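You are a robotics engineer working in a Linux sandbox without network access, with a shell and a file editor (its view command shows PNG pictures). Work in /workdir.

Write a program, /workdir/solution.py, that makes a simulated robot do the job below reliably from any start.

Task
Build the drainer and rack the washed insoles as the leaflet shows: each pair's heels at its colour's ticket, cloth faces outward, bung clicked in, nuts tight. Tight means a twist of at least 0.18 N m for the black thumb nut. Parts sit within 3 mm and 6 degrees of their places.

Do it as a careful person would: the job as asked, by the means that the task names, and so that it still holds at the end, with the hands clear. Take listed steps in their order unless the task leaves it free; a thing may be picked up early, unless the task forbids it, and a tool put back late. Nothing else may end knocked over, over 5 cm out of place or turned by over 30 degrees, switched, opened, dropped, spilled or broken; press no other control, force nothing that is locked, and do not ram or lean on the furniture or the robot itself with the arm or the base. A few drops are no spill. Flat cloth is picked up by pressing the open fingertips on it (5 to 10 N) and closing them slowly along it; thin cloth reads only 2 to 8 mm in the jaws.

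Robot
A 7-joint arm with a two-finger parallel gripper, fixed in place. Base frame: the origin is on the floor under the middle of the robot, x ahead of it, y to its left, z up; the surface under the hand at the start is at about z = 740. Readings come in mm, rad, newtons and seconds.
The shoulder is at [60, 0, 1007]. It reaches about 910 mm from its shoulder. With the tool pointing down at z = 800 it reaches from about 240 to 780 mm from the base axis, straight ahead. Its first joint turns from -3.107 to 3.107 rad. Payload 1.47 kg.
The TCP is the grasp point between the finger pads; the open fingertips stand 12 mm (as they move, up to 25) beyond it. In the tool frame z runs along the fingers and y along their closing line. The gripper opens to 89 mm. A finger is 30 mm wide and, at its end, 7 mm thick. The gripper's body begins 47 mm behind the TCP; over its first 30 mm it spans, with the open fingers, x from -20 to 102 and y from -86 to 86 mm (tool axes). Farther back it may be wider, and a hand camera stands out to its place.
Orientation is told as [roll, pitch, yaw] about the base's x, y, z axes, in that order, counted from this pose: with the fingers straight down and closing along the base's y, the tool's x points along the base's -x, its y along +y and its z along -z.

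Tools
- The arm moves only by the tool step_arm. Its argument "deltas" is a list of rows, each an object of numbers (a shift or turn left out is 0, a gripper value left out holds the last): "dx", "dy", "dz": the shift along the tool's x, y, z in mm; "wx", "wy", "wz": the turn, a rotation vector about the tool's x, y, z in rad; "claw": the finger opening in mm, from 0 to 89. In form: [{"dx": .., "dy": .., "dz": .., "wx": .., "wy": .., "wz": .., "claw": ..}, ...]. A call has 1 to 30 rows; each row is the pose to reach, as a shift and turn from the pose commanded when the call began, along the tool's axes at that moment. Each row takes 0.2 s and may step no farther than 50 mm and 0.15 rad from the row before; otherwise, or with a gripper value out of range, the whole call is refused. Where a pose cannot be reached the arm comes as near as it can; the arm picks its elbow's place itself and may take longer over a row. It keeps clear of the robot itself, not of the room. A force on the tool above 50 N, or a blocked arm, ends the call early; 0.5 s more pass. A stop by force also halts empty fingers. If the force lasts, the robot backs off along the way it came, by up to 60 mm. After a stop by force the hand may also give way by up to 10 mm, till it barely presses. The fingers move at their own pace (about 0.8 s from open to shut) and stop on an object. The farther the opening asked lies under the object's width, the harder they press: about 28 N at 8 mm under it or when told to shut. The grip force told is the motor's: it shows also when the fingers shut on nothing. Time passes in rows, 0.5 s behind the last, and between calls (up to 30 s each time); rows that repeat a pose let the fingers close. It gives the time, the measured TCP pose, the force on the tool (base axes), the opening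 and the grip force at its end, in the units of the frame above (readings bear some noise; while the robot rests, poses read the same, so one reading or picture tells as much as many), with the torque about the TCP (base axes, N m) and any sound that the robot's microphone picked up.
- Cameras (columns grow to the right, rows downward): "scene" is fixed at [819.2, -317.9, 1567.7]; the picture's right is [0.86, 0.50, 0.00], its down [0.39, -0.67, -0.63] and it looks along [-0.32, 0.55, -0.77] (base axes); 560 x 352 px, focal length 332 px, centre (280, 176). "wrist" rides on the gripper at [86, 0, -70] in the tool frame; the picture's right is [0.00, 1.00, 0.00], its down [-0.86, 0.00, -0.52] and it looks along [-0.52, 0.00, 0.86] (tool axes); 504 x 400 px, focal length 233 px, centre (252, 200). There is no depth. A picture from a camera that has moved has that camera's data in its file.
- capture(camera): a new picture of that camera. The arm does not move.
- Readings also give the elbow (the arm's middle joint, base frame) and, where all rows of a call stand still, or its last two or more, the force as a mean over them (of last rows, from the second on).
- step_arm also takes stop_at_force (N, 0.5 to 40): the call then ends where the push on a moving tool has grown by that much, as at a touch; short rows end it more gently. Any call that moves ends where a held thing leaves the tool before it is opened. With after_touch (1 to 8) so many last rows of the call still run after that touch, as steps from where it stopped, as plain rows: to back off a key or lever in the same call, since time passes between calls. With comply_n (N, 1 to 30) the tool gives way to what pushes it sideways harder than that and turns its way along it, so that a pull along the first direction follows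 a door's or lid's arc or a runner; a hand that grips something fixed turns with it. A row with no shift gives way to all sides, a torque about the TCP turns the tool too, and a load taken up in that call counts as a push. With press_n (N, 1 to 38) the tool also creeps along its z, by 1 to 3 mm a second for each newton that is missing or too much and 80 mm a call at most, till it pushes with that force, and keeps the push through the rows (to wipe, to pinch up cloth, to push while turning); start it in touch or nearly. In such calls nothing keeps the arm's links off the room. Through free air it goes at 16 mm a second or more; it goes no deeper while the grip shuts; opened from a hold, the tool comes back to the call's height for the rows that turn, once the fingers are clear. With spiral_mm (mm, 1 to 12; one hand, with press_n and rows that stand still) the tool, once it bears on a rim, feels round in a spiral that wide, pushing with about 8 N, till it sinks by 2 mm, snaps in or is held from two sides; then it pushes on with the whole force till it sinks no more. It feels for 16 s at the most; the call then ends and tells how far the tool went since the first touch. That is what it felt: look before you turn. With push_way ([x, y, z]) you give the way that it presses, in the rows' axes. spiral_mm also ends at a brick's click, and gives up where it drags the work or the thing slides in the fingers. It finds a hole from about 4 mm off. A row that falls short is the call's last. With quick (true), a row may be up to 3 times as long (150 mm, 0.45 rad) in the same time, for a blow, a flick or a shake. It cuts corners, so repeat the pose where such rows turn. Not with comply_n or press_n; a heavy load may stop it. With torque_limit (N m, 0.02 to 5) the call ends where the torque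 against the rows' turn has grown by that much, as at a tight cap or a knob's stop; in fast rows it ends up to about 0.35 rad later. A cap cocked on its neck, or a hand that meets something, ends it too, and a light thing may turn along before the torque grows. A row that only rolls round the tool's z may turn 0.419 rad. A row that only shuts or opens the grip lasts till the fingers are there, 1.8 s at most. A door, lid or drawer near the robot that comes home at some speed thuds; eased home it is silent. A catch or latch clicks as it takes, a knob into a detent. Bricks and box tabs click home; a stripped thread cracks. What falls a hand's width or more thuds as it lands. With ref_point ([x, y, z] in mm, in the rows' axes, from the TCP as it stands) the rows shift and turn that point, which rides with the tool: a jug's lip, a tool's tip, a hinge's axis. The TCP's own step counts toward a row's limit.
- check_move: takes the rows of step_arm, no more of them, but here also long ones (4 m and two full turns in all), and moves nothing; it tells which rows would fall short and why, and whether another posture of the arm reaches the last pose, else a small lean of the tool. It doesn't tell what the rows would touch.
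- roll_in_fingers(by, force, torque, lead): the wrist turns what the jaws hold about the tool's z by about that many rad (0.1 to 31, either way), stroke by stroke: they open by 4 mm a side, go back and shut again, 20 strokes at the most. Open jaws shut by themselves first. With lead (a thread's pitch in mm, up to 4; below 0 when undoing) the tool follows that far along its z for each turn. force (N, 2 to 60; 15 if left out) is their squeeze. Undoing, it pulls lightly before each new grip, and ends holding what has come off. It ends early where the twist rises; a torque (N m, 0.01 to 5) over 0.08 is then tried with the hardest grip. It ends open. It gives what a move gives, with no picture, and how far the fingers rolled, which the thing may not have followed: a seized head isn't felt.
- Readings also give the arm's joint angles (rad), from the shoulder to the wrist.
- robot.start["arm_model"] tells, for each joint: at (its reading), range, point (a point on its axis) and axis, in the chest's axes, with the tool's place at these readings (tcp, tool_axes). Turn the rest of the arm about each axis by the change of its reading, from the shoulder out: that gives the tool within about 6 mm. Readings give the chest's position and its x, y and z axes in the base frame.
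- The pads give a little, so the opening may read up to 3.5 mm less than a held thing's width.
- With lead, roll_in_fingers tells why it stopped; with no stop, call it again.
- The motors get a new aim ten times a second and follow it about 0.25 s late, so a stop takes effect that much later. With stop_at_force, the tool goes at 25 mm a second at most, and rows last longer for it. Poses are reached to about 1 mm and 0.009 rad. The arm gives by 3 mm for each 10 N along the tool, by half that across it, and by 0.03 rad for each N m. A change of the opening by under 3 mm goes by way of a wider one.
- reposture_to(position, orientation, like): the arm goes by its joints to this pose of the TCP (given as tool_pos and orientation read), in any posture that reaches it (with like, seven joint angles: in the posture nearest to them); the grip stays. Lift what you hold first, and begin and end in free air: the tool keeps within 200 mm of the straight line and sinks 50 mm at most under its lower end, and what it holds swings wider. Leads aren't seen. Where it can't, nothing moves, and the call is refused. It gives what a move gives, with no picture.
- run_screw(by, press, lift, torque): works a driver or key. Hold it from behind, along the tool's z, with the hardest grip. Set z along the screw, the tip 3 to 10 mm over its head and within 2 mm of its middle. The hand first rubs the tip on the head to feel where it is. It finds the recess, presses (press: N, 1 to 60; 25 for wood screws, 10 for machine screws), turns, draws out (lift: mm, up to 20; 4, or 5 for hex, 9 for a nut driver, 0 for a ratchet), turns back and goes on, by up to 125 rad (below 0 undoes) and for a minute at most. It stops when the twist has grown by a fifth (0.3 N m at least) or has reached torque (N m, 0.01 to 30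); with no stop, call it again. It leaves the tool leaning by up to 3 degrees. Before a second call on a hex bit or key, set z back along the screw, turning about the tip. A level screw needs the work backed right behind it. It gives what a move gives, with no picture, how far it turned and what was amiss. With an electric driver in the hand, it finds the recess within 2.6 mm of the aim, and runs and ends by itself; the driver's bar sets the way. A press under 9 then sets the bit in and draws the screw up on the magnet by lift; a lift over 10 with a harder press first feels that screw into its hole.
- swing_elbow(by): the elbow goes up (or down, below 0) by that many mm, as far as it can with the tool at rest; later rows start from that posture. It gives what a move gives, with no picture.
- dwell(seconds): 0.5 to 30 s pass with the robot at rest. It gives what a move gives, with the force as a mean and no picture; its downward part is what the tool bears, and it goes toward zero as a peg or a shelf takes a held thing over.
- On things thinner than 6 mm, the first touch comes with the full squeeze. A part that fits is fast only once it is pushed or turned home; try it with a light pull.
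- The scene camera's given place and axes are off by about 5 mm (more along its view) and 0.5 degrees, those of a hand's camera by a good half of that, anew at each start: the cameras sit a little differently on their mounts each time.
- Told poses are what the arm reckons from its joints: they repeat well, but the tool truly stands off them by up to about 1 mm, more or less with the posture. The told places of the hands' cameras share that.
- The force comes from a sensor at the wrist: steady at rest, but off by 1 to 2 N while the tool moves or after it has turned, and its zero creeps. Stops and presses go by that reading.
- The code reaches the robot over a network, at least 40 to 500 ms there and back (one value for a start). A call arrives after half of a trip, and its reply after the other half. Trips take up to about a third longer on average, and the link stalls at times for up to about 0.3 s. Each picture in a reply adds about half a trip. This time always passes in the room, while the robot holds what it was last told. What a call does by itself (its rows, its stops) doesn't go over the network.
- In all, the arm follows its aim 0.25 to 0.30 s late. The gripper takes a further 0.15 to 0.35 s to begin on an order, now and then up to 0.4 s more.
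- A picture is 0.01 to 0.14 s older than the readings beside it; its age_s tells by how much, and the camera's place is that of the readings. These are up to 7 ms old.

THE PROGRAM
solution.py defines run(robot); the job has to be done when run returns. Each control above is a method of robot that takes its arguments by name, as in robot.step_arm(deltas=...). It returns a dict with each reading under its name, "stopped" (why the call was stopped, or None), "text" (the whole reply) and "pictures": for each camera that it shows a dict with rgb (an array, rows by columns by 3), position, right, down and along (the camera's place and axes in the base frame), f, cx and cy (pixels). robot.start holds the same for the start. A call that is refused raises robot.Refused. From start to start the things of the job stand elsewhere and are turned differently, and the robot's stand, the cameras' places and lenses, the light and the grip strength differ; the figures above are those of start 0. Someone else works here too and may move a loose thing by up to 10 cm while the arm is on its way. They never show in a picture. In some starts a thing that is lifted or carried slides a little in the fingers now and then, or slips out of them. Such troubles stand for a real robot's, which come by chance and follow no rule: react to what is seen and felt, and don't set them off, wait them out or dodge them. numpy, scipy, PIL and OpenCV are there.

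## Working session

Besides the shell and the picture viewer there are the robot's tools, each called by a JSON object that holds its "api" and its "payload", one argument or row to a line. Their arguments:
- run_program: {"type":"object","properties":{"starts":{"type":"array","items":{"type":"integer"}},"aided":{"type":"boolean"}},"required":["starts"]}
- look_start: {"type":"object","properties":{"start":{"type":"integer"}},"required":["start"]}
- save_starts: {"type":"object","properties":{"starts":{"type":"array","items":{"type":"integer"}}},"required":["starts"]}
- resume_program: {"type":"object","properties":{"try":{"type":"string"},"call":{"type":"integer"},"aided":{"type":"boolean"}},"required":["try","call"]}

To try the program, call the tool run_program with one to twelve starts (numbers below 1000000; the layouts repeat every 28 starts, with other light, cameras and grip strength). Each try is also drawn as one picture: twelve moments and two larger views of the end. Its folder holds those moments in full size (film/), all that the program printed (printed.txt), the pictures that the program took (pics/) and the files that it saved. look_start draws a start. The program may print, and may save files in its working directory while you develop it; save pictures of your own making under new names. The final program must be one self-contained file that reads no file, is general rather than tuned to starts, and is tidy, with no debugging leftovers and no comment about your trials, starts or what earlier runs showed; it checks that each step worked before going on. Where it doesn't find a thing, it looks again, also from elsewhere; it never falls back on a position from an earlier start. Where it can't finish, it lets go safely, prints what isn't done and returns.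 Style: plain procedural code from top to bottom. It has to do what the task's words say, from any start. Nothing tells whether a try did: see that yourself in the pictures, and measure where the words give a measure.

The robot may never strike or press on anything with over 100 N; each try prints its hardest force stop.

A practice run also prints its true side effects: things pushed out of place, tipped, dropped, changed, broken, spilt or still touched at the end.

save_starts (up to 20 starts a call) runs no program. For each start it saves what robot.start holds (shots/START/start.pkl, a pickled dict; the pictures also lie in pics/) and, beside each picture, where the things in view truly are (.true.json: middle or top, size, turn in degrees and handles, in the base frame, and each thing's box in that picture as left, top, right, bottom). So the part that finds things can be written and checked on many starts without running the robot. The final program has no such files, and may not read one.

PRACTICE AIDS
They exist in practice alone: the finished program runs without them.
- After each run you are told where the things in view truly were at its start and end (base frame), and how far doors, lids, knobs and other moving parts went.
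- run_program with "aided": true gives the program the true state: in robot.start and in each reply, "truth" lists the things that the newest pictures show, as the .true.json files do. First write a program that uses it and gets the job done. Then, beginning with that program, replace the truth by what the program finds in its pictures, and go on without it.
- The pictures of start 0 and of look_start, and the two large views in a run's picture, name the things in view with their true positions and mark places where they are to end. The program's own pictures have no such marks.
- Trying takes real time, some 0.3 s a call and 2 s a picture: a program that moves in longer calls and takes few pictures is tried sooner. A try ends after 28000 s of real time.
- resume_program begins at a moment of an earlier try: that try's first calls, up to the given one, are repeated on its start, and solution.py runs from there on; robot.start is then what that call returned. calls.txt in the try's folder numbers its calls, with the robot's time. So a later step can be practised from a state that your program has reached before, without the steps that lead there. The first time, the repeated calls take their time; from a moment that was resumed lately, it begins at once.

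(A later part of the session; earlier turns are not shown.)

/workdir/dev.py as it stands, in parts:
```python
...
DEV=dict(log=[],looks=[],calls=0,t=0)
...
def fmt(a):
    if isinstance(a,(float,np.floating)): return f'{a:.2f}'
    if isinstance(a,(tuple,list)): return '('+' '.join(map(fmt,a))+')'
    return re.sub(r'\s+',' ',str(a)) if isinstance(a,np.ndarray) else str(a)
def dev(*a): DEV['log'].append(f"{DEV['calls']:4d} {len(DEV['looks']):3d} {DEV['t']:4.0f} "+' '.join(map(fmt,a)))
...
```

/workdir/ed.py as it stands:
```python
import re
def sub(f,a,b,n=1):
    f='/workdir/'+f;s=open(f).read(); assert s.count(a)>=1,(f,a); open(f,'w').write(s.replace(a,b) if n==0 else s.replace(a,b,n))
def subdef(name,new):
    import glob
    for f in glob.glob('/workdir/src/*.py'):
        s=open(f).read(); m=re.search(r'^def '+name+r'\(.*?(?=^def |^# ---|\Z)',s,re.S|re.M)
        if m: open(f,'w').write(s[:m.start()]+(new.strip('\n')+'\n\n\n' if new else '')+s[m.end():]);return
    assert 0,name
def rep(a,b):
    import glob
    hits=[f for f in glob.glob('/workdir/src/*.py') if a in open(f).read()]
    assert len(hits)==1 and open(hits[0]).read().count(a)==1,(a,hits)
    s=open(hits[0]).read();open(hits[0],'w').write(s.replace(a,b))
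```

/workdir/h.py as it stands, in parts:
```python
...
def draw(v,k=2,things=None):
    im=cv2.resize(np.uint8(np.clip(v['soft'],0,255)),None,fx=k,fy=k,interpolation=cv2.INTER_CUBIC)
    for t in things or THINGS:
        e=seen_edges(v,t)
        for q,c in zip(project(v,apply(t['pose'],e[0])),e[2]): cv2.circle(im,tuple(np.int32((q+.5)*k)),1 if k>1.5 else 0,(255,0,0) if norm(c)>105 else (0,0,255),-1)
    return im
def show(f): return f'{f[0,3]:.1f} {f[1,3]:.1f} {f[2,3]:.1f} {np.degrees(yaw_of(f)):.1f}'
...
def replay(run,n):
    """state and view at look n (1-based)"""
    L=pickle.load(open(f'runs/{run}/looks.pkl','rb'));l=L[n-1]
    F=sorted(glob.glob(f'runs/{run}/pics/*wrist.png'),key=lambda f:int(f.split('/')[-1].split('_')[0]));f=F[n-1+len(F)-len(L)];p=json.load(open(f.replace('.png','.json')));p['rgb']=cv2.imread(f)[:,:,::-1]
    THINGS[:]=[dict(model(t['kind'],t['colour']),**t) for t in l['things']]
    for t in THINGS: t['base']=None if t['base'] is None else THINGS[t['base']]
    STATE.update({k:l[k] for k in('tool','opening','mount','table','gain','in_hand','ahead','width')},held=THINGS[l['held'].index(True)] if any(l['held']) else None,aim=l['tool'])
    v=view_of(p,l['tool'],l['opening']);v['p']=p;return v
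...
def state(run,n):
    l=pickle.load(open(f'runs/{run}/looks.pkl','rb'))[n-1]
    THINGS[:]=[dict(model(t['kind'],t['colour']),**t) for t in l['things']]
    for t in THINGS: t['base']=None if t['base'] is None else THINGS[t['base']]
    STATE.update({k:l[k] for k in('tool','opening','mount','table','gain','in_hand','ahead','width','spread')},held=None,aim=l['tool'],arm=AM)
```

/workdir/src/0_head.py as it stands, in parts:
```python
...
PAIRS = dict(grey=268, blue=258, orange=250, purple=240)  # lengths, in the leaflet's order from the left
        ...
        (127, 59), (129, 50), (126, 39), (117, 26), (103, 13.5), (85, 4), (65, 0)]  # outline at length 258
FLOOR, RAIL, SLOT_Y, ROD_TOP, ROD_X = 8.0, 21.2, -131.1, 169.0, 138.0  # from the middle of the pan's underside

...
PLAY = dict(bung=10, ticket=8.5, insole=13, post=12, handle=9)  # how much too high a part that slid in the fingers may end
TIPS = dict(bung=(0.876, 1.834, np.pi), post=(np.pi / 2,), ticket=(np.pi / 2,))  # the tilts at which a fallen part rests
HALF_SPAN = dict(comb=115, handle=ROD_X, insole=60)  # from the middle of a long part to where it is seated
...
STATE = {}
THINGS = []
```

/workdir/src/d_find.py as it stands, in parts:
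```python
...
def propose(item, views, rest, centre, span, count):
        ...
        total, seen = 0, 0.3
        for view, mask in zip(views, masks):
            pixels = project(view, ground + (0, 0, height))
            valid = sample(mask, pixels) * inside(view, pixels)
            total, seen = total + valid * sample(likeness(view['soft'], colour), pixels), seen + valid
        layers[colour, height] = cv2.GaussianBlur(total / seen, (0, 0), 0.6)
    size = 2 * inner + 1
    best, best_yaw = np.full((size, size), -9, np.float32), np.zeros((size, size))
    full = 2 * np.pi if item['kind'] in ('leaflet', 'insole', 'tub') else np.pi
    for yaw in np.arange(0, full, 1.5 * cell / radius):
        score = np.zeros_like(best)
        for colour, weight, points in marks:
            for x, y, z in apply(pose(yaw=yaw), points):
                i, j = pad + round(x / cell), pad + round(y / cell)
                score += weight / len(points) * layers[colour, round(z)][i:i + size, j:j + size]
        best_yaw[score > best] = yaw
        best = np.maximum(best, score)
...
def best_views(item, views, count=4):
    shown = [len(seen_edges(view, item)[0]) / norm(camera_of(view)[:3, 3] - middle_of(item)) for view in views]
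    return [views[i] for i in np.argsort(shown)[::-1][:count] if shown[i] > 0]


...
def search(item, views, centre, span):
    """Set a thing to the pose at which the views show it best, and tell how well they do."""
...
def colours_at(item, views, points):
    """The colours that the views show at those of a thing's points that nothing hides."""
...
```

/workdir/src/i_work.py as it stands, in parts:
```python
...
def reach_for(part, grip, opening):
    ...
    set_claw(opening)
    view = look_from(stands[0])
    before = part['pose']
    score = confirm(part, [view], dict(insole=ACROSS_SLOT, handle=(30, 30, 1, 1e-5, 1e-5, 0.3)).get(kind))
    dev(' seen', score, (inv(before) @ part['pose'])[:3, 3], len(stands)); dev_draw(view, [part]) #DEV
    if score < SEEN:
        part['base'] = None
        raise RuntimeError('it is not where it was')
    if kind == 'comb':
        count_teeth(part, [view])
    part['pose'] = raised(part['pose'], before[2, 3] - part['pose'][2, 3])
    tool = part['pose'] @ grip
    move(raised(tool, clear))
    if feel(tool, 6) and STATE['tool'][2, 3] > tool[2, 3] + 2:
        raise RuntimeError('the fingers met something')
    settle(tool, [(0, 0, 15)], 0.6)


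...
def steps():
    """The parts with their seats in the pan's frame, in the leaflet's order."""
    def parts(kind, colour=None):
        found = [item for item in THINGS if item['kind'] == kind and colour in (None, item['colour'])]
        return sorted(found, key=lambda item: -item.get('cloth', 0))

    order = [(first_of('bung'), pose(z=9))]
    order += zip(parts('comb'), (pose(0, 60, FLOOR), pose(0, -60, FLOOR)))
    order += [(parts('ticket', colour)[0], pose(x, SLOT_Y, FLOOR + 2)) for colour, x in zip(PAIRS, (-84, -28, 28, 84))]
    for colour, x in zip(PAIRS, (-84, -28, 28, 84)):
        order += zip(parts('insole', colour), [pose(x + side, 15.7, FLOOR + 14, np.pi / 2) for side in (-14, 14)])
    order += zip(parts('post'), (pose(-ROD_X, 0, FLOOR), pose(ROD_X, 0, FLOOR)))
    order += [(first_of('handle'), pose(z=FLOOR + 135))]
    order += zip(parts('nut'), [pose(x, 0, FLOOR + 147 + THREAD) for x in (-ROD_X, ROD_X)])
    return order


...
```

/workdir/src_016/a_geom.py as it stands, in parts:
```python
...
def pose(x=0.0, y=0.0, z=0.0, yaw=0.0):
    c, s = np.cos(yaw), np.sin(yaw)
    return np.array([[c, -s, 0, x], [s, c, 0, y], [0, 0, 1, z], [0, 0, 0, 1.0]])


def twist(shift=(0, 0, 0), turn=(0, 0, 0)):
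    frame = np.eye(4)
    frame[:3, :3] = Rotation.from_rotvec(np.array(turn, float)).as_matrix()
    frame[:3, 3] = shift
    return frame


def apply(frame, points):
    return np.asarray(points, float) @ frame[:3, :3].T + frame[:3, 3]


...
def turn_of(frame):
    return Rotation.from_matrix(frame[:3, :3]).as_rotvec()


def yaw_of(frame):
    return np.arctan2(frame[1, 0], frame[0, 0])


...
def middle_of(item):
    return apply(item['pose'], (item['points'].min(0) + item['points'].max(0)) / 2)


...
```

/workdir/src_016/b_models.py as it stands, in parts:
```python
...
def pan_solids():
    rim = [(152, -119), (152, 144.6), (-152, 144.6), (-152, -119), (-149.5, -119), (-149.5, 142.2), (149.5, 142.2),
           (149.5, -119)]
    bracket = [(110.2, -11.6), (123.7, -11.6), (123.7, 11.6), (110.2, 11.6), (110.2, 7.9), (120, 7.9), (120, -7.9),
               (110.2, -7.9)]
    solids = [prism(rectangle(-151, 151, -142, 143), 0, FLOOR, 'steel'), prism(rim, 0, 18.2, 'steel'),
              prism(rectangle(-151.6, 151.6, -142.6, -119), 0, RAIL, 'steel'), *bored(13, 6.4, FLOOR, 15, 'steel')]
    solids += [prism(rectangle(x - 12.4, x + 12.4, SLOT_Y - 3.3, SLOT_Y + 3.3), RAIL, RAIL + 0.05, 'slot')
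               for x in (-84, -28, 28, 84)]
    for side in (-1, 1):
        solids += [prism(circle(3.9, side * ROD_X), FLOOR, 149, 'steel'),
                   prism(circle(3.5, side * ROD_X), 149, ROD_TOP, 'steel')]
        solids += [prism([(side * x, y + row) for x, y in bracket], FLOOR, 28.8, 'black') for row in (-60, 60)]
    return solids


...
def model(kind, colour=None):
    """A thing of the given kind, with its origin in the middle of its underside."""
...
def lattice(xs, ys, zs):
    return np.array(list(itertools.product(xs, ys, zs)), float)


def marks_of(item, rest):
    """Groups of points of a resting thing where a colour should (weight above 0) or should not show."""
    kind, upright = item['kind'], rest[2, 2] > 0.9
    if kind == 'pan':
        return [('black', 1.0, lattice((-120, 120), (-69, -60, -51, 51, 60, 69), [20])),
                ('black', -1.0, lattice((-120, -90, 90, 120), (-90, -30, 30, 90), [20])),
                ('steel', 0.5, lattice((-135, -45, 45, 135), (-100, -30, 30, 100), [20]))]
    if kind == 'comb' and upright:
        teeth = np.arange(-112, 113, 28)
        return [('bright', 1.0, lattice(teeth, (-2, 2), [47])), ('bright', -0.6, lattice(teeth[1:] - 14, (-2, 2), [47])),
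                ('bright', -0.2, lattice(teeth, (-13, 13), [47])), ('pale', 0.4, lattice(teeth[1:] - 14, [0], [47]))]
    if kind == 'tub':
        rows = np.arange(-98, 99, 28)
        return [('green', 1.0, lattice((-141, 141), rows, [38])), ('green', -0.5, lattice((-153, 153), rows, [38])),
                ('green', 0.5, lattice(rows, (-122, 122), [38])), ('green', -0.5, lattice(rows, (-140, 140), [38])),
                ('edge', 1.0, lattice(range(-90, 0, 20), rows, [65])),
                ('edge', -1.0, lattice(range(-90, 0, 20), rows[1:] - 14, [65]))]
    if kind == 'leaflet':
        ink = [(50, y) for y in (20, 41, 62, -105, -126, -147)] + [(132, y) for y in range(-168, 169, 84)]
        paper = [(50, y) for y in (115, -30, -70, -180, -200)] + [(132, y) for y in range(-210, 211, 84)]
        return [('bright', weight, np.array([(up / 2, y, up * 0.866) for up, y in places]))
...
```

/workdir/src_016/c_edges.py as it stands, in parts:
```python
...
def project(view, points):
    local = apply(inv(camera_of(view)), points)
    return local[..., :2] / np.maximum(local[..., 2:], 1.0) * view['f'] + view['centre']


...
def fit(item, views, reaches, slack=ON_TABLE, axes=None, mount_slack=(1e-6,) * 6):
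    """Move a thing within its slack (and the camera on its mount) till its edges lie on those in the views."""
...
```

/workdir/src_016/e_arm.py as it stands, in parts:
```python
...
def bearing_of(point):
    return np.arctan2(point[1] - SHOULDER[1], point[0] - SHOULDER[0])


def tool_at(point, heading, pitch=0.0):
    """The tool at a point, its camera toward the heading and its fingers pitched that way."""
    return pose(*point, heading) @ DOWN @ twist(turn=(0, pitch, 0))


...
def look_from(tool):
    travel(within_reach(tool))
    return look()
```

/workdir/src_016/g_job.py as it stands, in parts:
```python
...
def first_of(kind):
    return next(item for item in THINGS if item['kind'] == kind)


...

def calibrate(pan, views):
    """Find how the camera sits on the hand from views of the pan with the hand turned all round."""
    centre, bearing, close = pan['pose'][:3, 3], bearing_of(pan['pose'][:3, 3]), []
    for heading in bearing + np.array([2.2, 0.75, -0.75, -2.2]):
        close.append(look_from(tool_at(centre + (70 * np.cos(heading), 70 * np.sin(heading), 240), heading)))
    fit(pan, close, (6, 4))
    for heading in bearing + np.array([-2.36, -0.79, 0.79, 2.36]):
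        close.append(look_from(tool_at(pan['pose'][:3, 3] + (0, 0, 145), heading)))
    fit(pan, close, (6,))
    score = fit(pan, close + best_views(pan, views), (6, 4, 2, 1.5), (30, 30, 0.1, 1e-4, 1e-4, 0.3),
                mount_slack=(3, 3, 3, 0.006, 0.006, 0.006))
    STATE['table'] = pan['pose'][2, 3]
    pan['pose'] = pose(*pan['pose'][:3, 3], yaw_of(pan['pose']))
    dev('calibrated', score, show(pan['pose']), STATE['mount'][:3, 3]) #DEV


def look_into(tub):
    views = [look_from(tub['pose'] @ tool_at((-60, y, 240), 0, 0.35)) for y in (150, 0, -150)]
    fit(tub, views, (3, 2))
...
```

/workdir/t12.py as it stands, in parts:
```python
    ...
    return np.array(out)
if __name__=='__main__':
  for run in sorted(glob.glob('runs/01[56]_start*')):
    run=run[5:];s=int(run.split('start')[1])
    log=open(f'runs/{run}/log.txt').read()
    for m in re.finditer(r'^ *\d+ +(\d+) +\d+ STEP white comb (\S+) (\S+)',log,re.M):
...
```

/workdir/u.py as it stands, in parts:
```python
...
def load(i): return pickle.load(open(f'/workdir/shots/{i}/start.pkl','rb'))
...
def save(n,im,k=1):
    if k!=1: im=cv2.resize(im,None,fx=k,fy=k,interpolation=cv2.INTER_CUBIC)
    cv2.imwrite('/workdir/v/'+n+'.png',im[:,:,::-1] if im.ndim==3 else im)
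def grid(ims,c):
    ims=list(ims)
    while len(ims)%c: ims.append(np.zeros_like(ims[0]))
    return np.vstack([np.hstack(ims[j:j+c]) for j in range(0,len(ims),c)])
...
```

View /workdir/v/a.png

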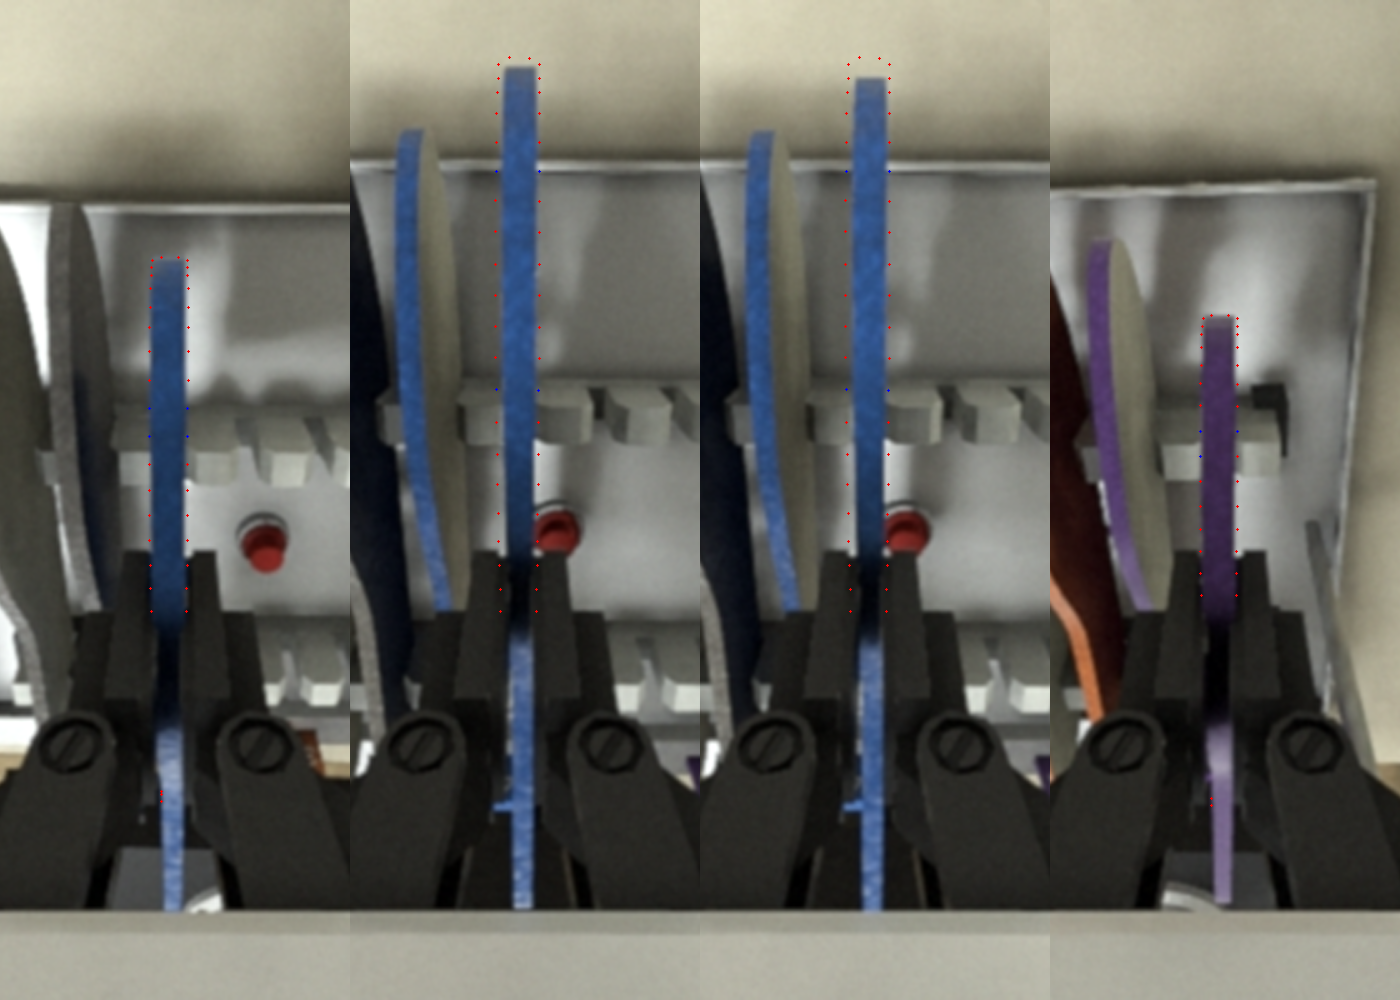

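```bash
cd /workdir && cat > t13.py <<'E'
exec(open('h.py').read())
def cases(pat='runs/01[5-9]_start*'):
    for run in sorted(glob.glob(pat)):
        run=run[5:]
        if run=='017_start24': continue
        L=[l for l in open(f'runs/{run}/log.txt') if 'settle' not in l and 'TOUCH' not in l]
        g=None
        for i,l in enumerate(L):
            w=l.split()
            if len(w)<5: continue
            if w[3]=='STEP': kind=w[5]
            if w[3]=='gripped': g=int(w[1])
            if w[3]=='pan' and g is not None:
                felt=[];pl=None;went=''
                for m in L[i+1:]:
                    u=m.split()
                    if len(u)<4: break
                    if u[3]=='felt': felt.append(u[4:])
                    if u[3]=='miss': went+='m'
                    if 'went' in m: went+=m[m.index('['):m.index(']')+1]
                    if u[3]=='placed': pl=m[m.index('['):].strip();break
                    if u[3] in('TROUBLE','STEP'): break
                if felt: yield run,kind,g,int(w[1]),felt,pl,went
                g=None
if __name__=='__main__':
    from collections import Counter
    C=Counter()
    for run,kind,g,n,felt,pl,went in cases():
        C[kind]+=1
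        h=float(felt[0][0])
        if (abs(h)>1.5 and kind!='bung') or (kind=='bung' and h>7.5) or 'm' in went: print(run[1:].replace('_start',':'),kind,n,h,len(felt),' '.join(felt[-1]) if len(felt)>1 else '',pl,went)
    print(C)
E
python t13.py; grep -B1 -H SLID runs/01[5-7]*/log.txt | grep slide | awk '{printf "%s %s %s; ",substr($1,7,10),$3,$6}'
```

```text
15:1 handle 113 -4.03 1  [-2.59 0.12] 
15:10 insole 85 3.46 1  [ 0.76 -0.04] 
15:10 insole 94 -3.16 1  [-0.36 -0.21] 
15:10 handle 118 24.13 1  [-1.52 -0.08] [-1.5, 0.6, -26.1]
15:11 comb 34 20.8 1  None [-0.3, 0.5, -9.3]
15:13 ticket 41 11.0 1  [0.38 1.1 ] [-0.5, -2.1, 0.0]
15:13 insole 96 -6.71 1  [-3.03 -0.71] 
15:13 insole 100 -6.28 1  [-3.81 -0.52] 
15:13 insole 104 -4.18 1  [-1.68 -0.44] 
15:4 insole 59 -3.22 1  [-2.79 -0.34] 
15:4 insole 63 -7.52 1  [-3.45 0.46] 
15:4 insole 67 -8.48 1  [ 0.33 -0.37] 
15:4 insole 77 -2.52 1  [-0.89 0.34] 
15:4 insole 91 6.27 1  [1.87 1.15] [-1.2, 1.4, -6.5]
15:4 insole 95 3.84 1  [2.45 1.95] [-0.6, 1.9, -5.5]
15:4 insole 99 2.67 1  [4.19 0.33] 
15:4 handle 133 27.07 1  [-0. 0.] [-0.2, 1.0, -22.8]
15:5 insole 59 5.84 1  None [1.0, -1.1, -3.6]
15:7 ticket 39 9.52 1  [-1. 0.13] [-0.7, -1.4, -11.7]
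15:7 ticket 54 10.64 1  [0.78 0.67] [-0.3, 0.2, -11.1]
15:7 insole 64 -6.85 1  [-2.63 -0.67] 
15:7 insole 68 -5.18 1  [-1.58 -0.47] 
15:8 bung 24 7.6 1  [ 0.06 -0.51] [0.0, -0.2, -4.4]
15:9 ticket 49 10.9 1  [-0.25 0.19] [-0.4, -0.5, -11.0]
15:9 ticket 54 9.21 1  [0.77 1.02] [0.6, -1.8, 0.2]
15:9 insole 64 10.15 1  None [-1.9, 0.9, -7.7]
16:11 comb 37 19.6 1  None [-1.4, 0.1, -8.3]
16:4 handle 107 6.31 1  [0.93 0.8 ] 
16:5 insole 92 11.94 1  [ 2.85 -0.26] 
16:6 bung 32 7.8 1  [0.04 0.06] [0.0, 0.0, -5.7]
16:6 comb 42 5.72 1  [-1.07 -0.35] [0.8, 0.7, -7.4]
16:6 ticket 46 2.5 1  [ 0.61 -0.24] 
16:6 ticket 54 10.2 1  [-0.31 -0.29] [-1.8, 0.6, 0.1]
16:6 insole 82 7.3 1  [1.82 0.72] 
16:6 post 107 161.18 1  [-0.1 -0.2] [1.1, -1.9, -80.0]
16:6 post 112 161.31 1  None [2.3, -0.7, -76.3]
16:6 post 120 161.11 1  None [-2.9, -0.2, -1.2]
16:7 nut 114 6.02 1  [-0.15 0.04] [-0.3, -0.2, 0.0]
17:0 insole 62 12.0 1  [4.23 0.85] 
17:11 ticket 41 2.1 1  [0.03 0.48] 
17:11 ticket 49 2.0 1  [-0.36 0.2 ] 
17:11 ticket 53 3.2 1  [-0.88 -0.26] 
17:11 insole 82 34.17 25 15.56 2.96 -1.22 None 
17:11 insole 90 8.43 1  [2.67 0.28] 
17:11 insole 99 12.6 1  [3.28 0.45] 
17:12 comb 37 21.1 3 2.40 -1.10 0.00 [0.71 0.74] 
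17:12 insole 72 18.61 25 18.87 2.96 -1.22 None 
17:12 insole 76 6.87 1  [3.77 1. ] 
17:12 insole 100 10.23 1  [2.34 0.65] 
17:14 ticket 45 12.2 2 1.10 1.10 0.00 [0.34 0.06] 
17:14 ticket 49 10.9 3 -0.20 -1.10 0.00 [-0.77 -0.52] 
17:14 ticket 53 2.31 1  [-1.03 -0.54] 
17:14 post 103 163.9 25 74.60 2.96 -1.22 None 
17:15 ticket 44 1.8 1  [ 0.33 -0.07] 
17:15 insole 85 6.53 1  [3.1 0.33] 
17:15 nut 125 6.11 2 0.53 1.10 0.00 [-0.14 -0.31] 
17:9 comb 32 20.4 2 -0.00 1.10 0.00 [-0.1 0.22] 
Counter({'insole': 199, 'ticket': 95, 'comb': 54, 'post': 39, 'nut': 30, 'bung': 28, 'handle': 9})
16_start11 38 -3.65; 16_start6/ 42 3.17; 16_start6/ 107 10.02; 17_start12 27 -2.07; 17_start12 37 3.90; 17_start12 115 4.22; 17_start14 27 2.26; 17_start14 104 6.48; 
```

```bash
cd /workdir && cat > t14.py <<'E'
__name__='x';exec(open('t13.py').read())
def slid(part,view,guesses,rot):
    thought,tried=STATE['tool']@STATE['in_hand'],[]
    A=pose(*apply(STATE['tool'],(0,0,12)),yaw_of(STATE['tool']))
    for x,z,r in guesses:
        part['pose']=A@twist((x,0,-z),(0,r,0))@inv(A)@thought
        s=fit(part,[view],(5,3,2),(4,0.4,4,0.003,rot,0.004),A)
        D=inv(A)@part['pose']@inv(thought)@A
        d=np.array([D[0,3],-D[2,3],np.degrees(turn_of(D)[1])])
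        tried.append((s-0.004*norm(d),*d))
    part['pose']=thought
    return np.array(max(tried))
kind=sys.argv[1];rot=float(sys.argv[2]);R=[]
for run,k,g,n,felt,pl,went in cases('runs/01[67]_start*'):
    if k!=kind: continue
    a=np.zeros(4)
    if n>g+1:
        v=replay(run,g+1);a=slid(STATE['held'],v,[(0,0,0)],rot)
    v=replay(run,n);b=slid(STATE['held'],v,[(0,0,0),(3,3,0),(-3,3,0)]+([(0,3,.05),(0,3,-.05)] if rot>.01 else []),rot)
    v=replay(run,n);z0=(STATE['tool']@STATE['in_hand'])[2,3];T=STATE['tool'];state(run,n+1);z0-=(T@STATE['in_hand'])[2,3]
    h=float(felt[0][0])+z0;d=(b-a)[1:]
    if kind=='bung': h-=6
    if abs(h)>1.5 or norm(d)>(2.5 if n>g+1 else 5): print(run[1:].replace('_start',':'),n,'%.2f'%b[0],d.round(1),'felt %.1f'%h,felt[-1][1:],pl)
    if abs(h)<1.5: R.append(d)
print(kind,len(R),np.mean(R,0),np.std(R,0))
E
export OMP_NUM_THREADS=1; (python t14.py post 0.03; python t14.py nut 1e-5; python t14.py bung 1e-5; python t14.py handle 0.03) > /tmp/a & (python t14.py comb 0.03; python t14.py ticket 1e-5) > /tmp/b; wait; cat /tmp/a /tmp/b
```

```text
16:5 107 0.62 [ 1.9 -2.5  0.5] felt -0.2 [] [-0.33 0.24]
16:6 107 0.46 [4.  3.7 1. ] felt 171.2 [] [-0.1 -0.2]
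16:6 112 0.75 [-0.3  0.2 -0.1] felt 161.3 [] None
16:6 120 0.74 [-0.3  0.2 -0.3] felt 161.1 [] None
17:12 115 0.73 [0.5 3.9 0. ] felt 3.9 ['0.00', '0.00'] [-0.59 0.35]
17:14 103 0.64 [-3.6  2.6  0.2] felt 163.9 ['2.96', '-1.22'] None
post 24 [ 0.11 -0.07 -0.23] [0.61 0.72 0.32]
16:7 114 0.60 [ 0.7 -0.6  0. ] felt 6.0 [] [-0.15 0.04]
17:15 125 0.52 [-0.3  0.6  0. ] felt 6.1 ['1.10', '0.00'] [-0.14 -0.31]
17:16 118 0.56 [ 2.1 -2.4  0. ] felt 0.7 ['0.00', '0.00'] [0.22 0.57]
nut 22 [ 0.4 -0.5  0. ] [0.72 0.77 0.  ]
16:11 27 0.59 [ 2.1 -2.8 -0. ] felt -1.7 [] [-0.41 -0.33]
16:3 31 0.66 [-7.8  4.3 -0. ] felt -1.2 [] [-0.76 -0.01]
16:6 32 0.60 [-0.5  0.5  0. ] felt 1.8 [] [0.04 0.06]
16:7 27 0.59 [-0.9  0.8  0. ] felt -2.0 [] [-0.37 -0.53]
17:0 27 0.54 [-0.8  0.8  0. ] felt -2.1 ['0.00', '0.00'] [0.56 0.39]
17:12 27 0.53 [-1.1  1.3  0. ] felt -1.9 ['0.00', '0.00'] [0.94 0.1 ]
17:17 34 0.55 [-0.6  0.6  0. ] felt -1.7 ['0.00', '0.00'] [-0.74 0.35]
17:2 27 0.57 [-0.5  0.5 -0. ] felt -1.8 ['0.00', '0.00'] [ 0.14 -0.29]
bung 9 [-1.26  1.16  0.  ] [2.35 1.33 0.  ]
16:4 107 0.76 [-3.   2.   0.2] felt 6.3 [] [0.93 0.8 ]
handle 4 [-0.48  1.97 -0.18] [2.6  0.33 0.43]
16:11 37 0.65 [-0.1  0.1  0. ] felt 19.6 [] None
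16:6 42 0.51 [-0.4  0.7  0.5] felt 8.9 [] [-1.07 -0.35]
17:12 37 0.60 [ 0.   3.9 -0.1] felt 25.0 ['-1.10', '0.00'] [0.71 0.74]
17:9 32 0.58 [-0.  -0.  -0.1] felt 20.4 ['1.10', '0.00'] [-0.1 0.22]
comb 29 [-0.02  0.03  0.01] [0.06 0.05 0.1 ]
16:3 57 0.52 [-3.6  3.6 -0. ] felt -0.1 [] [-0.91 -0.7 ]
16:6 46 0.64 [-2.2  5.7 -0. ] felt 2.5 [] [ 0.61 -0.24]
16:6 54 0.65 [-1.8  2.3 -0. ] felt 10.2 [] [-0.31 -0.29]
17:11 41 0.64 [-1.3  4.4 -0. ] felt 2.1 ['0.00', '0.00'] [0.03 0.48]
17:11 49 0.68 [-2.   2.3  0. ] felt 2.0 ['0.00', '0.00'] [-0.36 0.2 ]
17:11 53 0.71 [-1.6  5.8 -0. ] felt 3.2 ['0.00', '0.00'] [-0.88 -0.26]
17:12 53 0.59 [-3.6  4.1 -0. ] felt 0.1 ['0.00', '0.00'] [ 0.02 -0.28]
17:14 45 0.63 [-0.2  1.9 -0. ] felt 12.2 ['1.10', '0.00'] [0.34 0.06]
17:14 49 0.74 [-2.7  2.4  0. ] felt 10.9 ['-1.10', '0.00'] [-0.77 -0.52]
17:14 53 0.69 [-1.4  4.8 -0. ] felt 2.3 ['0.00', '0.00'] [-1.03 -0.54]
17:15 44 0.55 [-2.8  5.2 -0. ] felt 1.8 ['0.00', '0.00'] [ 0.33 -0.07]
ticket 51 [-2.25  2.35 -0.  ] [0.88 0.87 0.  ]
```

```bash
cd /workdir && python - <<'E'
import json,glob
for f in glob.glob('shots/0/pics/*.true.json')+glob.glob('start0/pics/*.json'):
    d=json.load(open(f));print(f,list(d.keys()), {k for t in d.get('things',[]) for k in t})
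E
grep -l "15\.[5-9]" *.py | head; ls v | tr '\n' ' '; ls pics | head; head -c 1200 lf.py; grep -rn "truly" runs/017_start0/*.txt | head -2 | cut -c1-100
```

```text
shots/0/pics/000_wrist.true.json ['time_s', 'things'] {'box', 'name', 'tilt', 'centre', 'size', 'foot_top_z', 'yaw'}
shots/0/pics/000_scene.true.json ['time_s', 'things'] {'box', 'name', 'tilt', 'centre', 'size', 'foot_top_z', 'yaw'}
start0/pics/000_wrist.json ['position', 'right', 'down', 'along', 'f', 'cx', 'cy', 'age_s'] set()
start0/pics/000_scene.json ['position', 'right', 'down', 'along', 'f', 'cx', 'cy', 'age_s'] set()
geo.py
solution.py
t3.py
a.png b.png scene0.png scene12.png scene18.png scene24.png scene30.png scene6.png wrist0.png wrist12.png wrist18.png wrist24.png wrist30.png wrist6.png import pickle
from u import *
def leaf(s):
    P,T=pickle.load(open(f'runs/009_start{s}/pics.pkl','rb'))
    sf=cv2.SIFT_create();F=[sf.detectAndCompute(cv2.cvtColor(P[i]['rgb'],cv2.COLOR_RGB2GRAY),None) for i in range(9)]
    X=[]
    for i,j in((7,8),(6,7),(3,7),(2,8),(3,8)):
        for m,n in cv2.BFMatcher().knnMatch(F[i][1],F[j][1],k=2):
            if m.distance<.8*n.distance:
                a=np.array(F[i][0][m.queryIdx].pt)+.5;b=np.array(F[j][0][m.trainIdx].pt)+.5
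                x=tri([(P[i],*a),(P[j],*b)])
                if np.linalg.norm(proj(P[i],x)-a)<1.5 and 770<x[2]<1010 and 600<np.hypot(x[0]-60,x[1])<1100:X.append(x)
    X=np.array(X);best=(0,)
    for a in np.arange(-.6,1.4,.01):
        d=X[:,0]*np.cos(a)+X[:,1]*np.sin(a)-(X[:,2]-740)*np.tan(np.pi/6);m=np.median(d);n=np.exp(-((d-m)/4)**2)
        if n.sum()>best[0]:best=(n.sum(),a,m,n>.3)
    _,a,m,k=best;ex=np.array([np.sin(a),-np.cos(a),0]);n=np.array([np.cos(a),np.sin(a),0]);ey=n*.5+[0,0,.866]
    o=n*m+ex*np.median(X[k]@ex)+ey*148.5
    return P,o,ex,ey
if __name__=='__main__':
    ims=[]
    for s,i in((7,8),(4,7)):
        P,o,ex,ey=leaf(s);ims.append(plane(P[i],o,ex,ey,500,340,.55,10))
    save('a',grid(i
```

View /workdir/runs/017_start17/film.png

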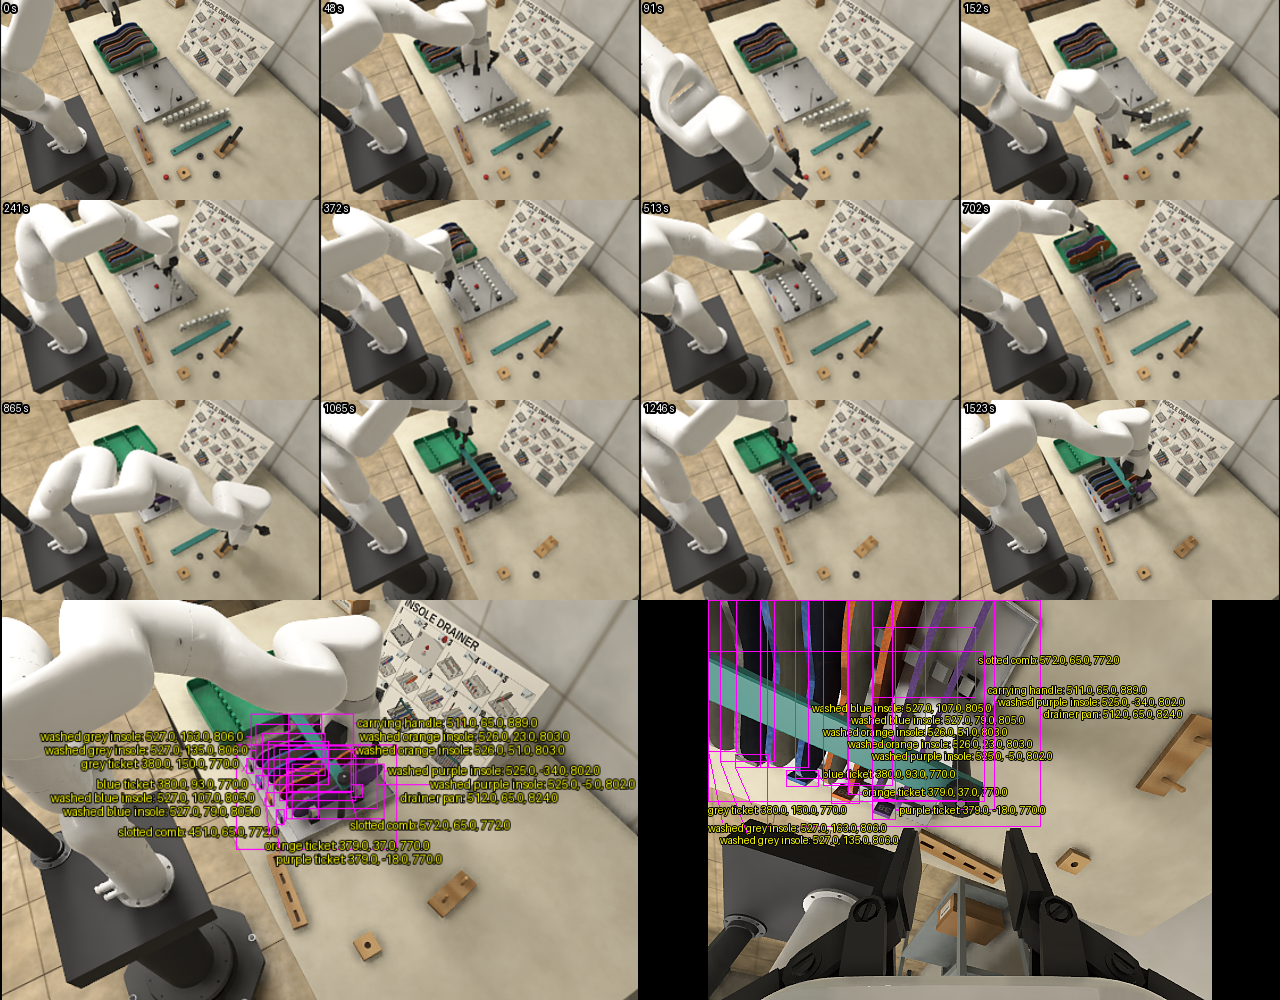

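```bash
cd /workdir && cat > t11.py <<'E'
exec(open('h.py').read())
for run in sorted(glob.glob('runs/017_start*'))[3:]+['runs/016_start24']:
    run=run[5:]
    vs=[replay(run,n) for n in range(9,13)];pan=model('pan');pan=first_of('pan');P=pan['pose'];r=[]
    for t in (0,np.pi):
        pan['pose']=P@pose(yaw=t);r.append(fit(pan,vs,(6,4,2)))
        slots=lattice(np.add.outer((-84,-28,28,84),(-6,0,6)).ravel(),[SLOT_Y],[RAIL+.1]);bars=lattice(np.add.outer((-112,-56,0,56,112),(-6,0,6)).ravel(),[SLOT_Y],[RAIL+.1])
        r.append(np.log(colours_at(pan,vs,bars).mean()/colours_at(pan,vs,slots).mean()))
    print(run,np.array(r))
E
python t11.py
```

```text
017_start14 [ 0.3   0.34  0.25 -0.01]
017_start15 [ 0.43  0.54  0.34 -0.01]
017_start16 [ 0.4   0.59  0.33 -0.02]
017_start17 [ 0.42  0.85  0.32 -0.01]
017_start2 [ 0.67  0.94  0.54 -0.01]
017_start24 [ 0.3  -0.01  0.28  0.3 ]
017_start9 [ 0.58  0.52  0.45 -0.  ]
016_start24 [ 0.29  0.29  0.31 -0.01]
```

```bash
cd /workdir && cat > e1.py <<'E'
from ed import *
subdef('calibrate','''
def calibrate(pan, views):
    """Find how the camera sits on the hand, and which way the pan faces, from views with the hand turned all round."""
    bearing, close, mount, tried = bearing_of(pan['pose'][:3, 3]), [], STATE['mount'], []
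    for headings, out, height in (((2.2, 0.75, -0.75, -2.2), 70, 240), ((-2.36, -0.79, 0.79, 2.36), 0, 145)):
        for heading in np.add(bearing, headings):
            close.append(look_from(pose(*pan['pose'][:3, 3], heading) @ tool_at((out, 0, height), 0)))
        fit(pan, close, (6, 4))
    for frame in (pan['pose'], pan['pose'] @ pose(yaw=np.pi)):
        pan['pose'], STATE['mount'] = frame, mount
        score = fit(pan, close + best_views(pan, views), (6, 6, 4, 2, 1.5), (30, 30, 0.1, 1e-4, 1e-4, 0.3),
                    mount_slack=(3, 3, 3, 0.006, 0.006, 0.006))
        slots, bars = (colours_at(pan, close, lattice(np.add(SLOTS, x), [SLOT_Y], [RAIL + 0.1])) for x in (0, 28))
        tried.append((score + np.log(bars.mean() / slots.mean()), pan['pose'], STATE['mount']))
    _, frame, STATE['mount'] = max(tried, key=lambda entry: entry[0])
    pan['pose'], STATE['table'] = pose(*frame[:3, 3], yaw_of(frame)), frame[2, 3]
    dev('calibrated', [t[0] for t in tried], show(pan['pose']), STATE['mount'][:3, 3]) #DEV
''')
rep("FLOOR, RAIL, SLOT_Y,","SLOTS = (-84, -28, 28, 84)  # the tickets' places along the pan's rail\nFLOOR, RAIL, SLOT_Y,")
sub('src/i_work.py',"zip(PAIRS, (-84, -28, 28, 84))","zip(PAIRS, SLOTS)",0)
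rep("RAIL + 0.05, 'slot')\n               for x in (-84, -28, 28, 84)]","RAIL + 0.05, 'slot')\n               for x in SLOTS]")
# rests
rep("TIPS = dict(bung=(0.876, 1.834, np.pi), post=(np.pi / 2,), ticket=(np.pi / 2,))  # the tilts at which a fallen part rests",
'''# The tilts about its x at which a fallen part comes to rest.
TIPS = dict(bung=(0.876, 1.834, np.pi), post=(np.pi / 2,), ticket=(np.pi / 2,), comb=(np.pi / 2,))''')
rep("full = 2 * np.pi if item['kind'] in ('leaflet', 'insole', 'tub') else np.pi","full = 2 * np.pi if item['kind'] in ('leaflet', 'insole', 'tub') or abs(rest[2, 2]) < 0.9 else np.pi")
rep('''    if kind == 'tub':
        rows =''','''    if kind == 'comb':
        return [('bright', weight, apply(rest, lattice(xs, [7], zs))) for weight, xs, zs in
                ((1.0, teeth, (7, 20, 34)), (0.3, teeth[1:] - 14, [7]), (-0.8, teeth[1:] - 14, (20, 34)),
                 (-0.5, teeth, (-6, 54)))]
    if kind == 'tub':
        rows =''')
rep('''        teeth = np.arange(-112, 113, 28)
        return''','''        return''')
rep("kind, upright = item['kind'], rest[2, 2] > 0.9","kind, teeth = item['kind'], np.arange(-112, 113, 28)")
rep("if kind == 'comb' and upright:","if kind == 'comb' and rest[2, 2] > 0.9:")
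E
python e1.py; cat > t11.py <<'E'
exec(open('h.py').read())
ims=[]
for run,n in (('017_start9',37),('016_start11',41),('017_start24',43),('016_start11',34),('017_start9',29),('016_start6',34)):
    v=replay(run,n);c=min([t for t in THINGS if t['kind']=='comb' and t['base'] is None],key=lambda t:norm(project(v,middle_of(t))-(252,200)))
    t=time.time();s=search(c,[v],middle_of(c),130);print(run,'%.2f'%s,show(c['pose']),[fmt((t[1][2,2],t[2],t[3])) for t in STATE['tried'][:4]],time.time()-t)
    ims.append(draw(v,1.6,[c]))
save('a',grid(ims[:4],2))
E
python t11.py
```

```text
017_start9 0.91 587.9 210.8 747.1 45.3 ['(-0.00 1.10 0.83)', '(-0.00 0.97 0.71)', '(-0.00 0.95 0.71)', '(1.00 0.52 0.18)'] 0.3090708255767822
016_start11 0.23 561.1 95.2 747.2 -169.6 ['(0.00 0.75 0.31)', '(0.00 0.75 0.29)', '(1.00 0.90 0.22)', '(1.00 0.81 0.23)'] 0.3280041217803955
017_start24 0.48 601.3 249.4 746.8 33.5 ['(-0.00 0.57 0.85)', '(-0.00 0.57 0.67)', '(-0.00 0.58 0.47)', '(-0.00 0.58 0.41)'] 0.3082146644592285
016_start11 0.65 299.2 -457.7 740.2 92.6 ['(1.00 1.00 0.65)', '(1.00 0.93 0.59)', '(1.00 0.93 0.58)', '(1.00 0.86 0.53)'] 0.31328248977661133
017_start9 0.84 596.5 173.1 740.1 45.3 ['(1.00 1.13 0.74)', '(1.00 1.07 0.68)', '(1.00 1.08 0.67)', '(1.00 0.97 0.61)'] 0.3041350841522217
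016_start6 0.37 254.4 -67.1 740.1 91.7 ['(1.00 0.92 0.41)', '(1.00 0.85 0.40)', '(1.00 0.85 0.37)', '(1.00 0.81 0.37)'] 0.3247835636138916
```

View /workdir/v/a.png

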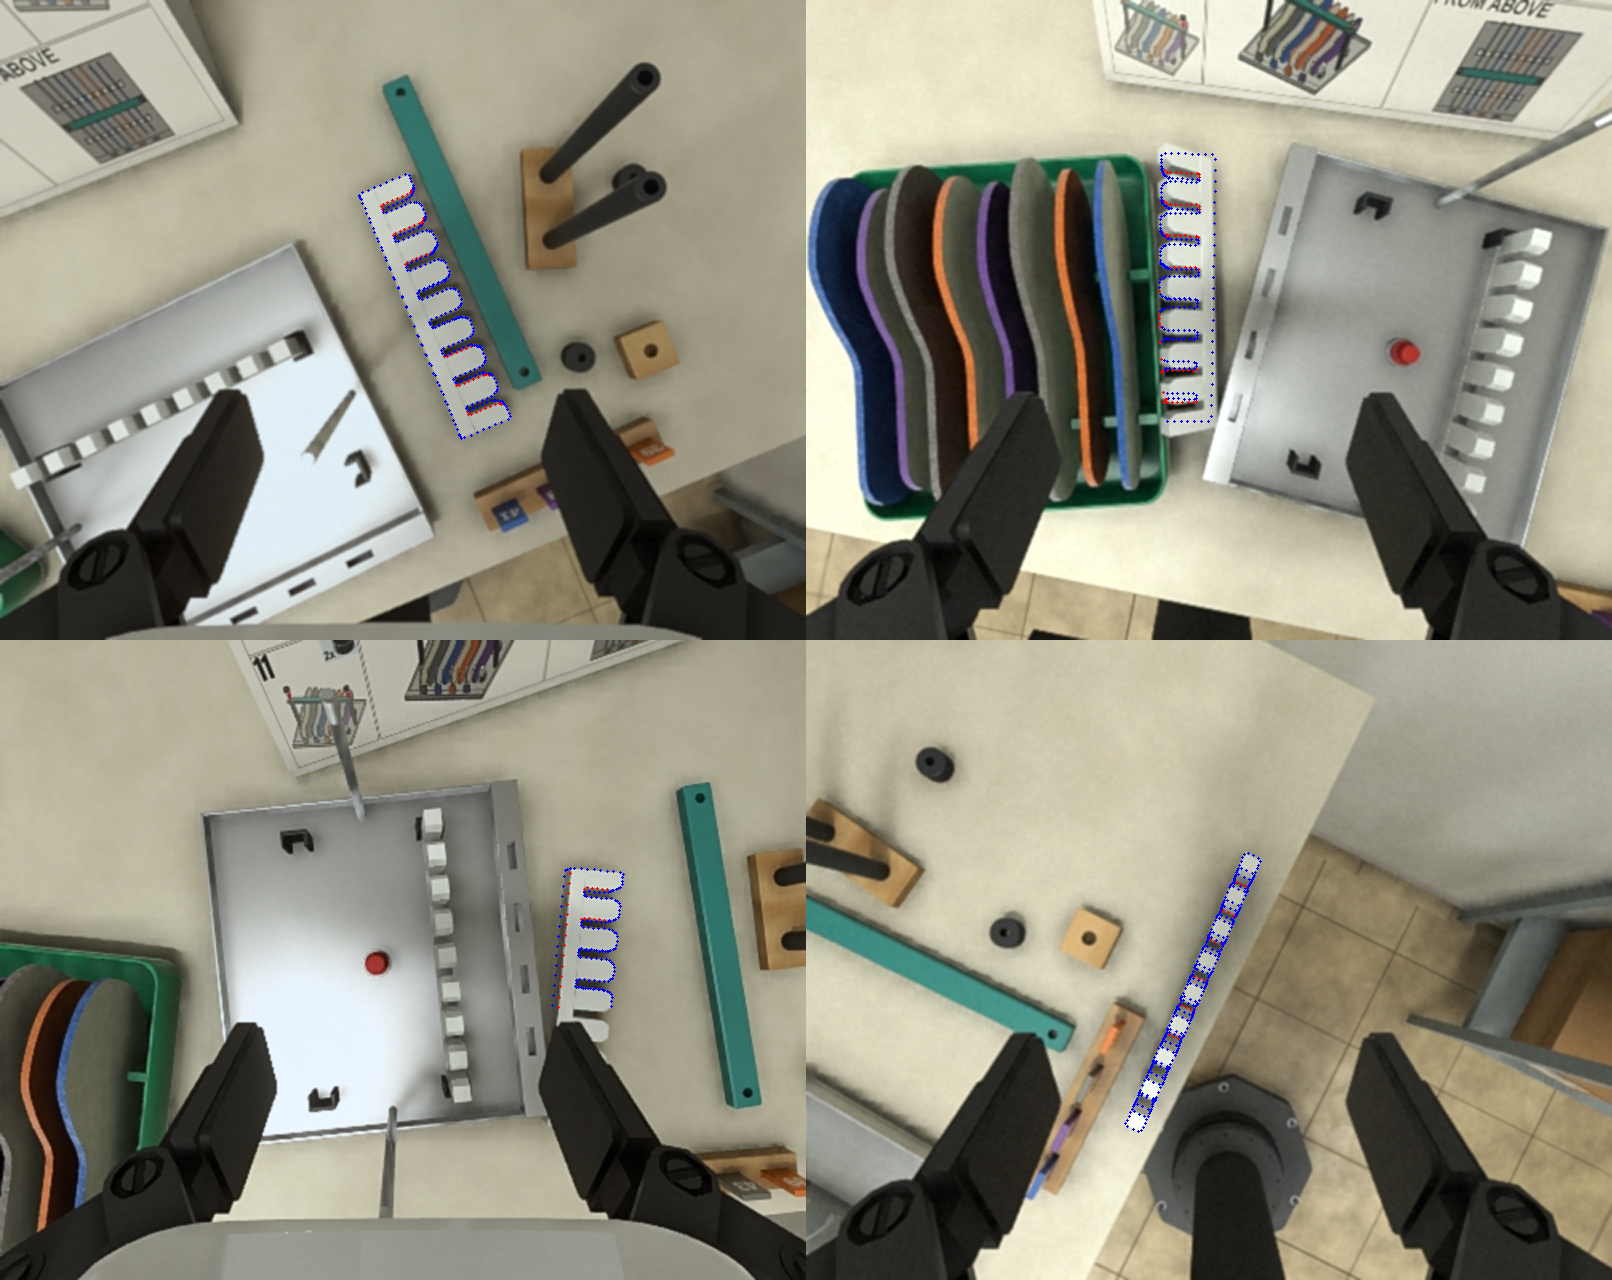

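```bash
cd /workdir && awk '$2>=39 && $2<=42' runs/017_start24/log.txt | cut -c1-150 | head; awk '$2>=38 && $2<=39' runs/016_start11/log.txt | cut -c1-150 | tail -5; cat > t11.py <<'E'
exec(open('h.py').read())
ims=[]
for run,n in (('017_start24',40),('017_start24',41),('016_start11',38),('016_start11',39)):
    v=replay(run,n);c=[t for t in THINGS if t['kind']=='comb' and t['base'] is None];print(show(c[0]['pose']),STATE['opening'],STATE['tool'][:3,2])
    ims.append(draw(v,1.1,c))
save('a',grid(ims,2))
E
python t11.py
```

```text
 180  39  261  slide 0.14
 180  39  261  pan 0.18 516.5 401.1 739.8 -137.40
 184  40  266  weak pan 0.34
 184  40  266  TROUBLE the pan is not where it was
 187  40  272     > stopped in row 2: TOUCH | 
 194  41  281  weak comb 0.15
 183  38  267  spiral 12.99
 184  38  268  TROUBLE it did not go home
 188  38  275     > stopped in row 4: TOUCH | 
 195  39  284  weak comb 0.33
 195  39  284  plan 0.22 ([ 0. 0. 47.5] 0.00 0)
506.3 390.8 1011.0 41.2 14.0 [ 0.39  0.35 -0.85]
597.0 267.7 739.8 26.5 88.8 [ 0.46  0.24 -0.85]
541.6 -20.3 799.7 176.3 14.0 [ 0.  0. -1.]
531.4 90.2 740.2 -169.2 88.8 [ 0.51  0.1  -0.85]
```

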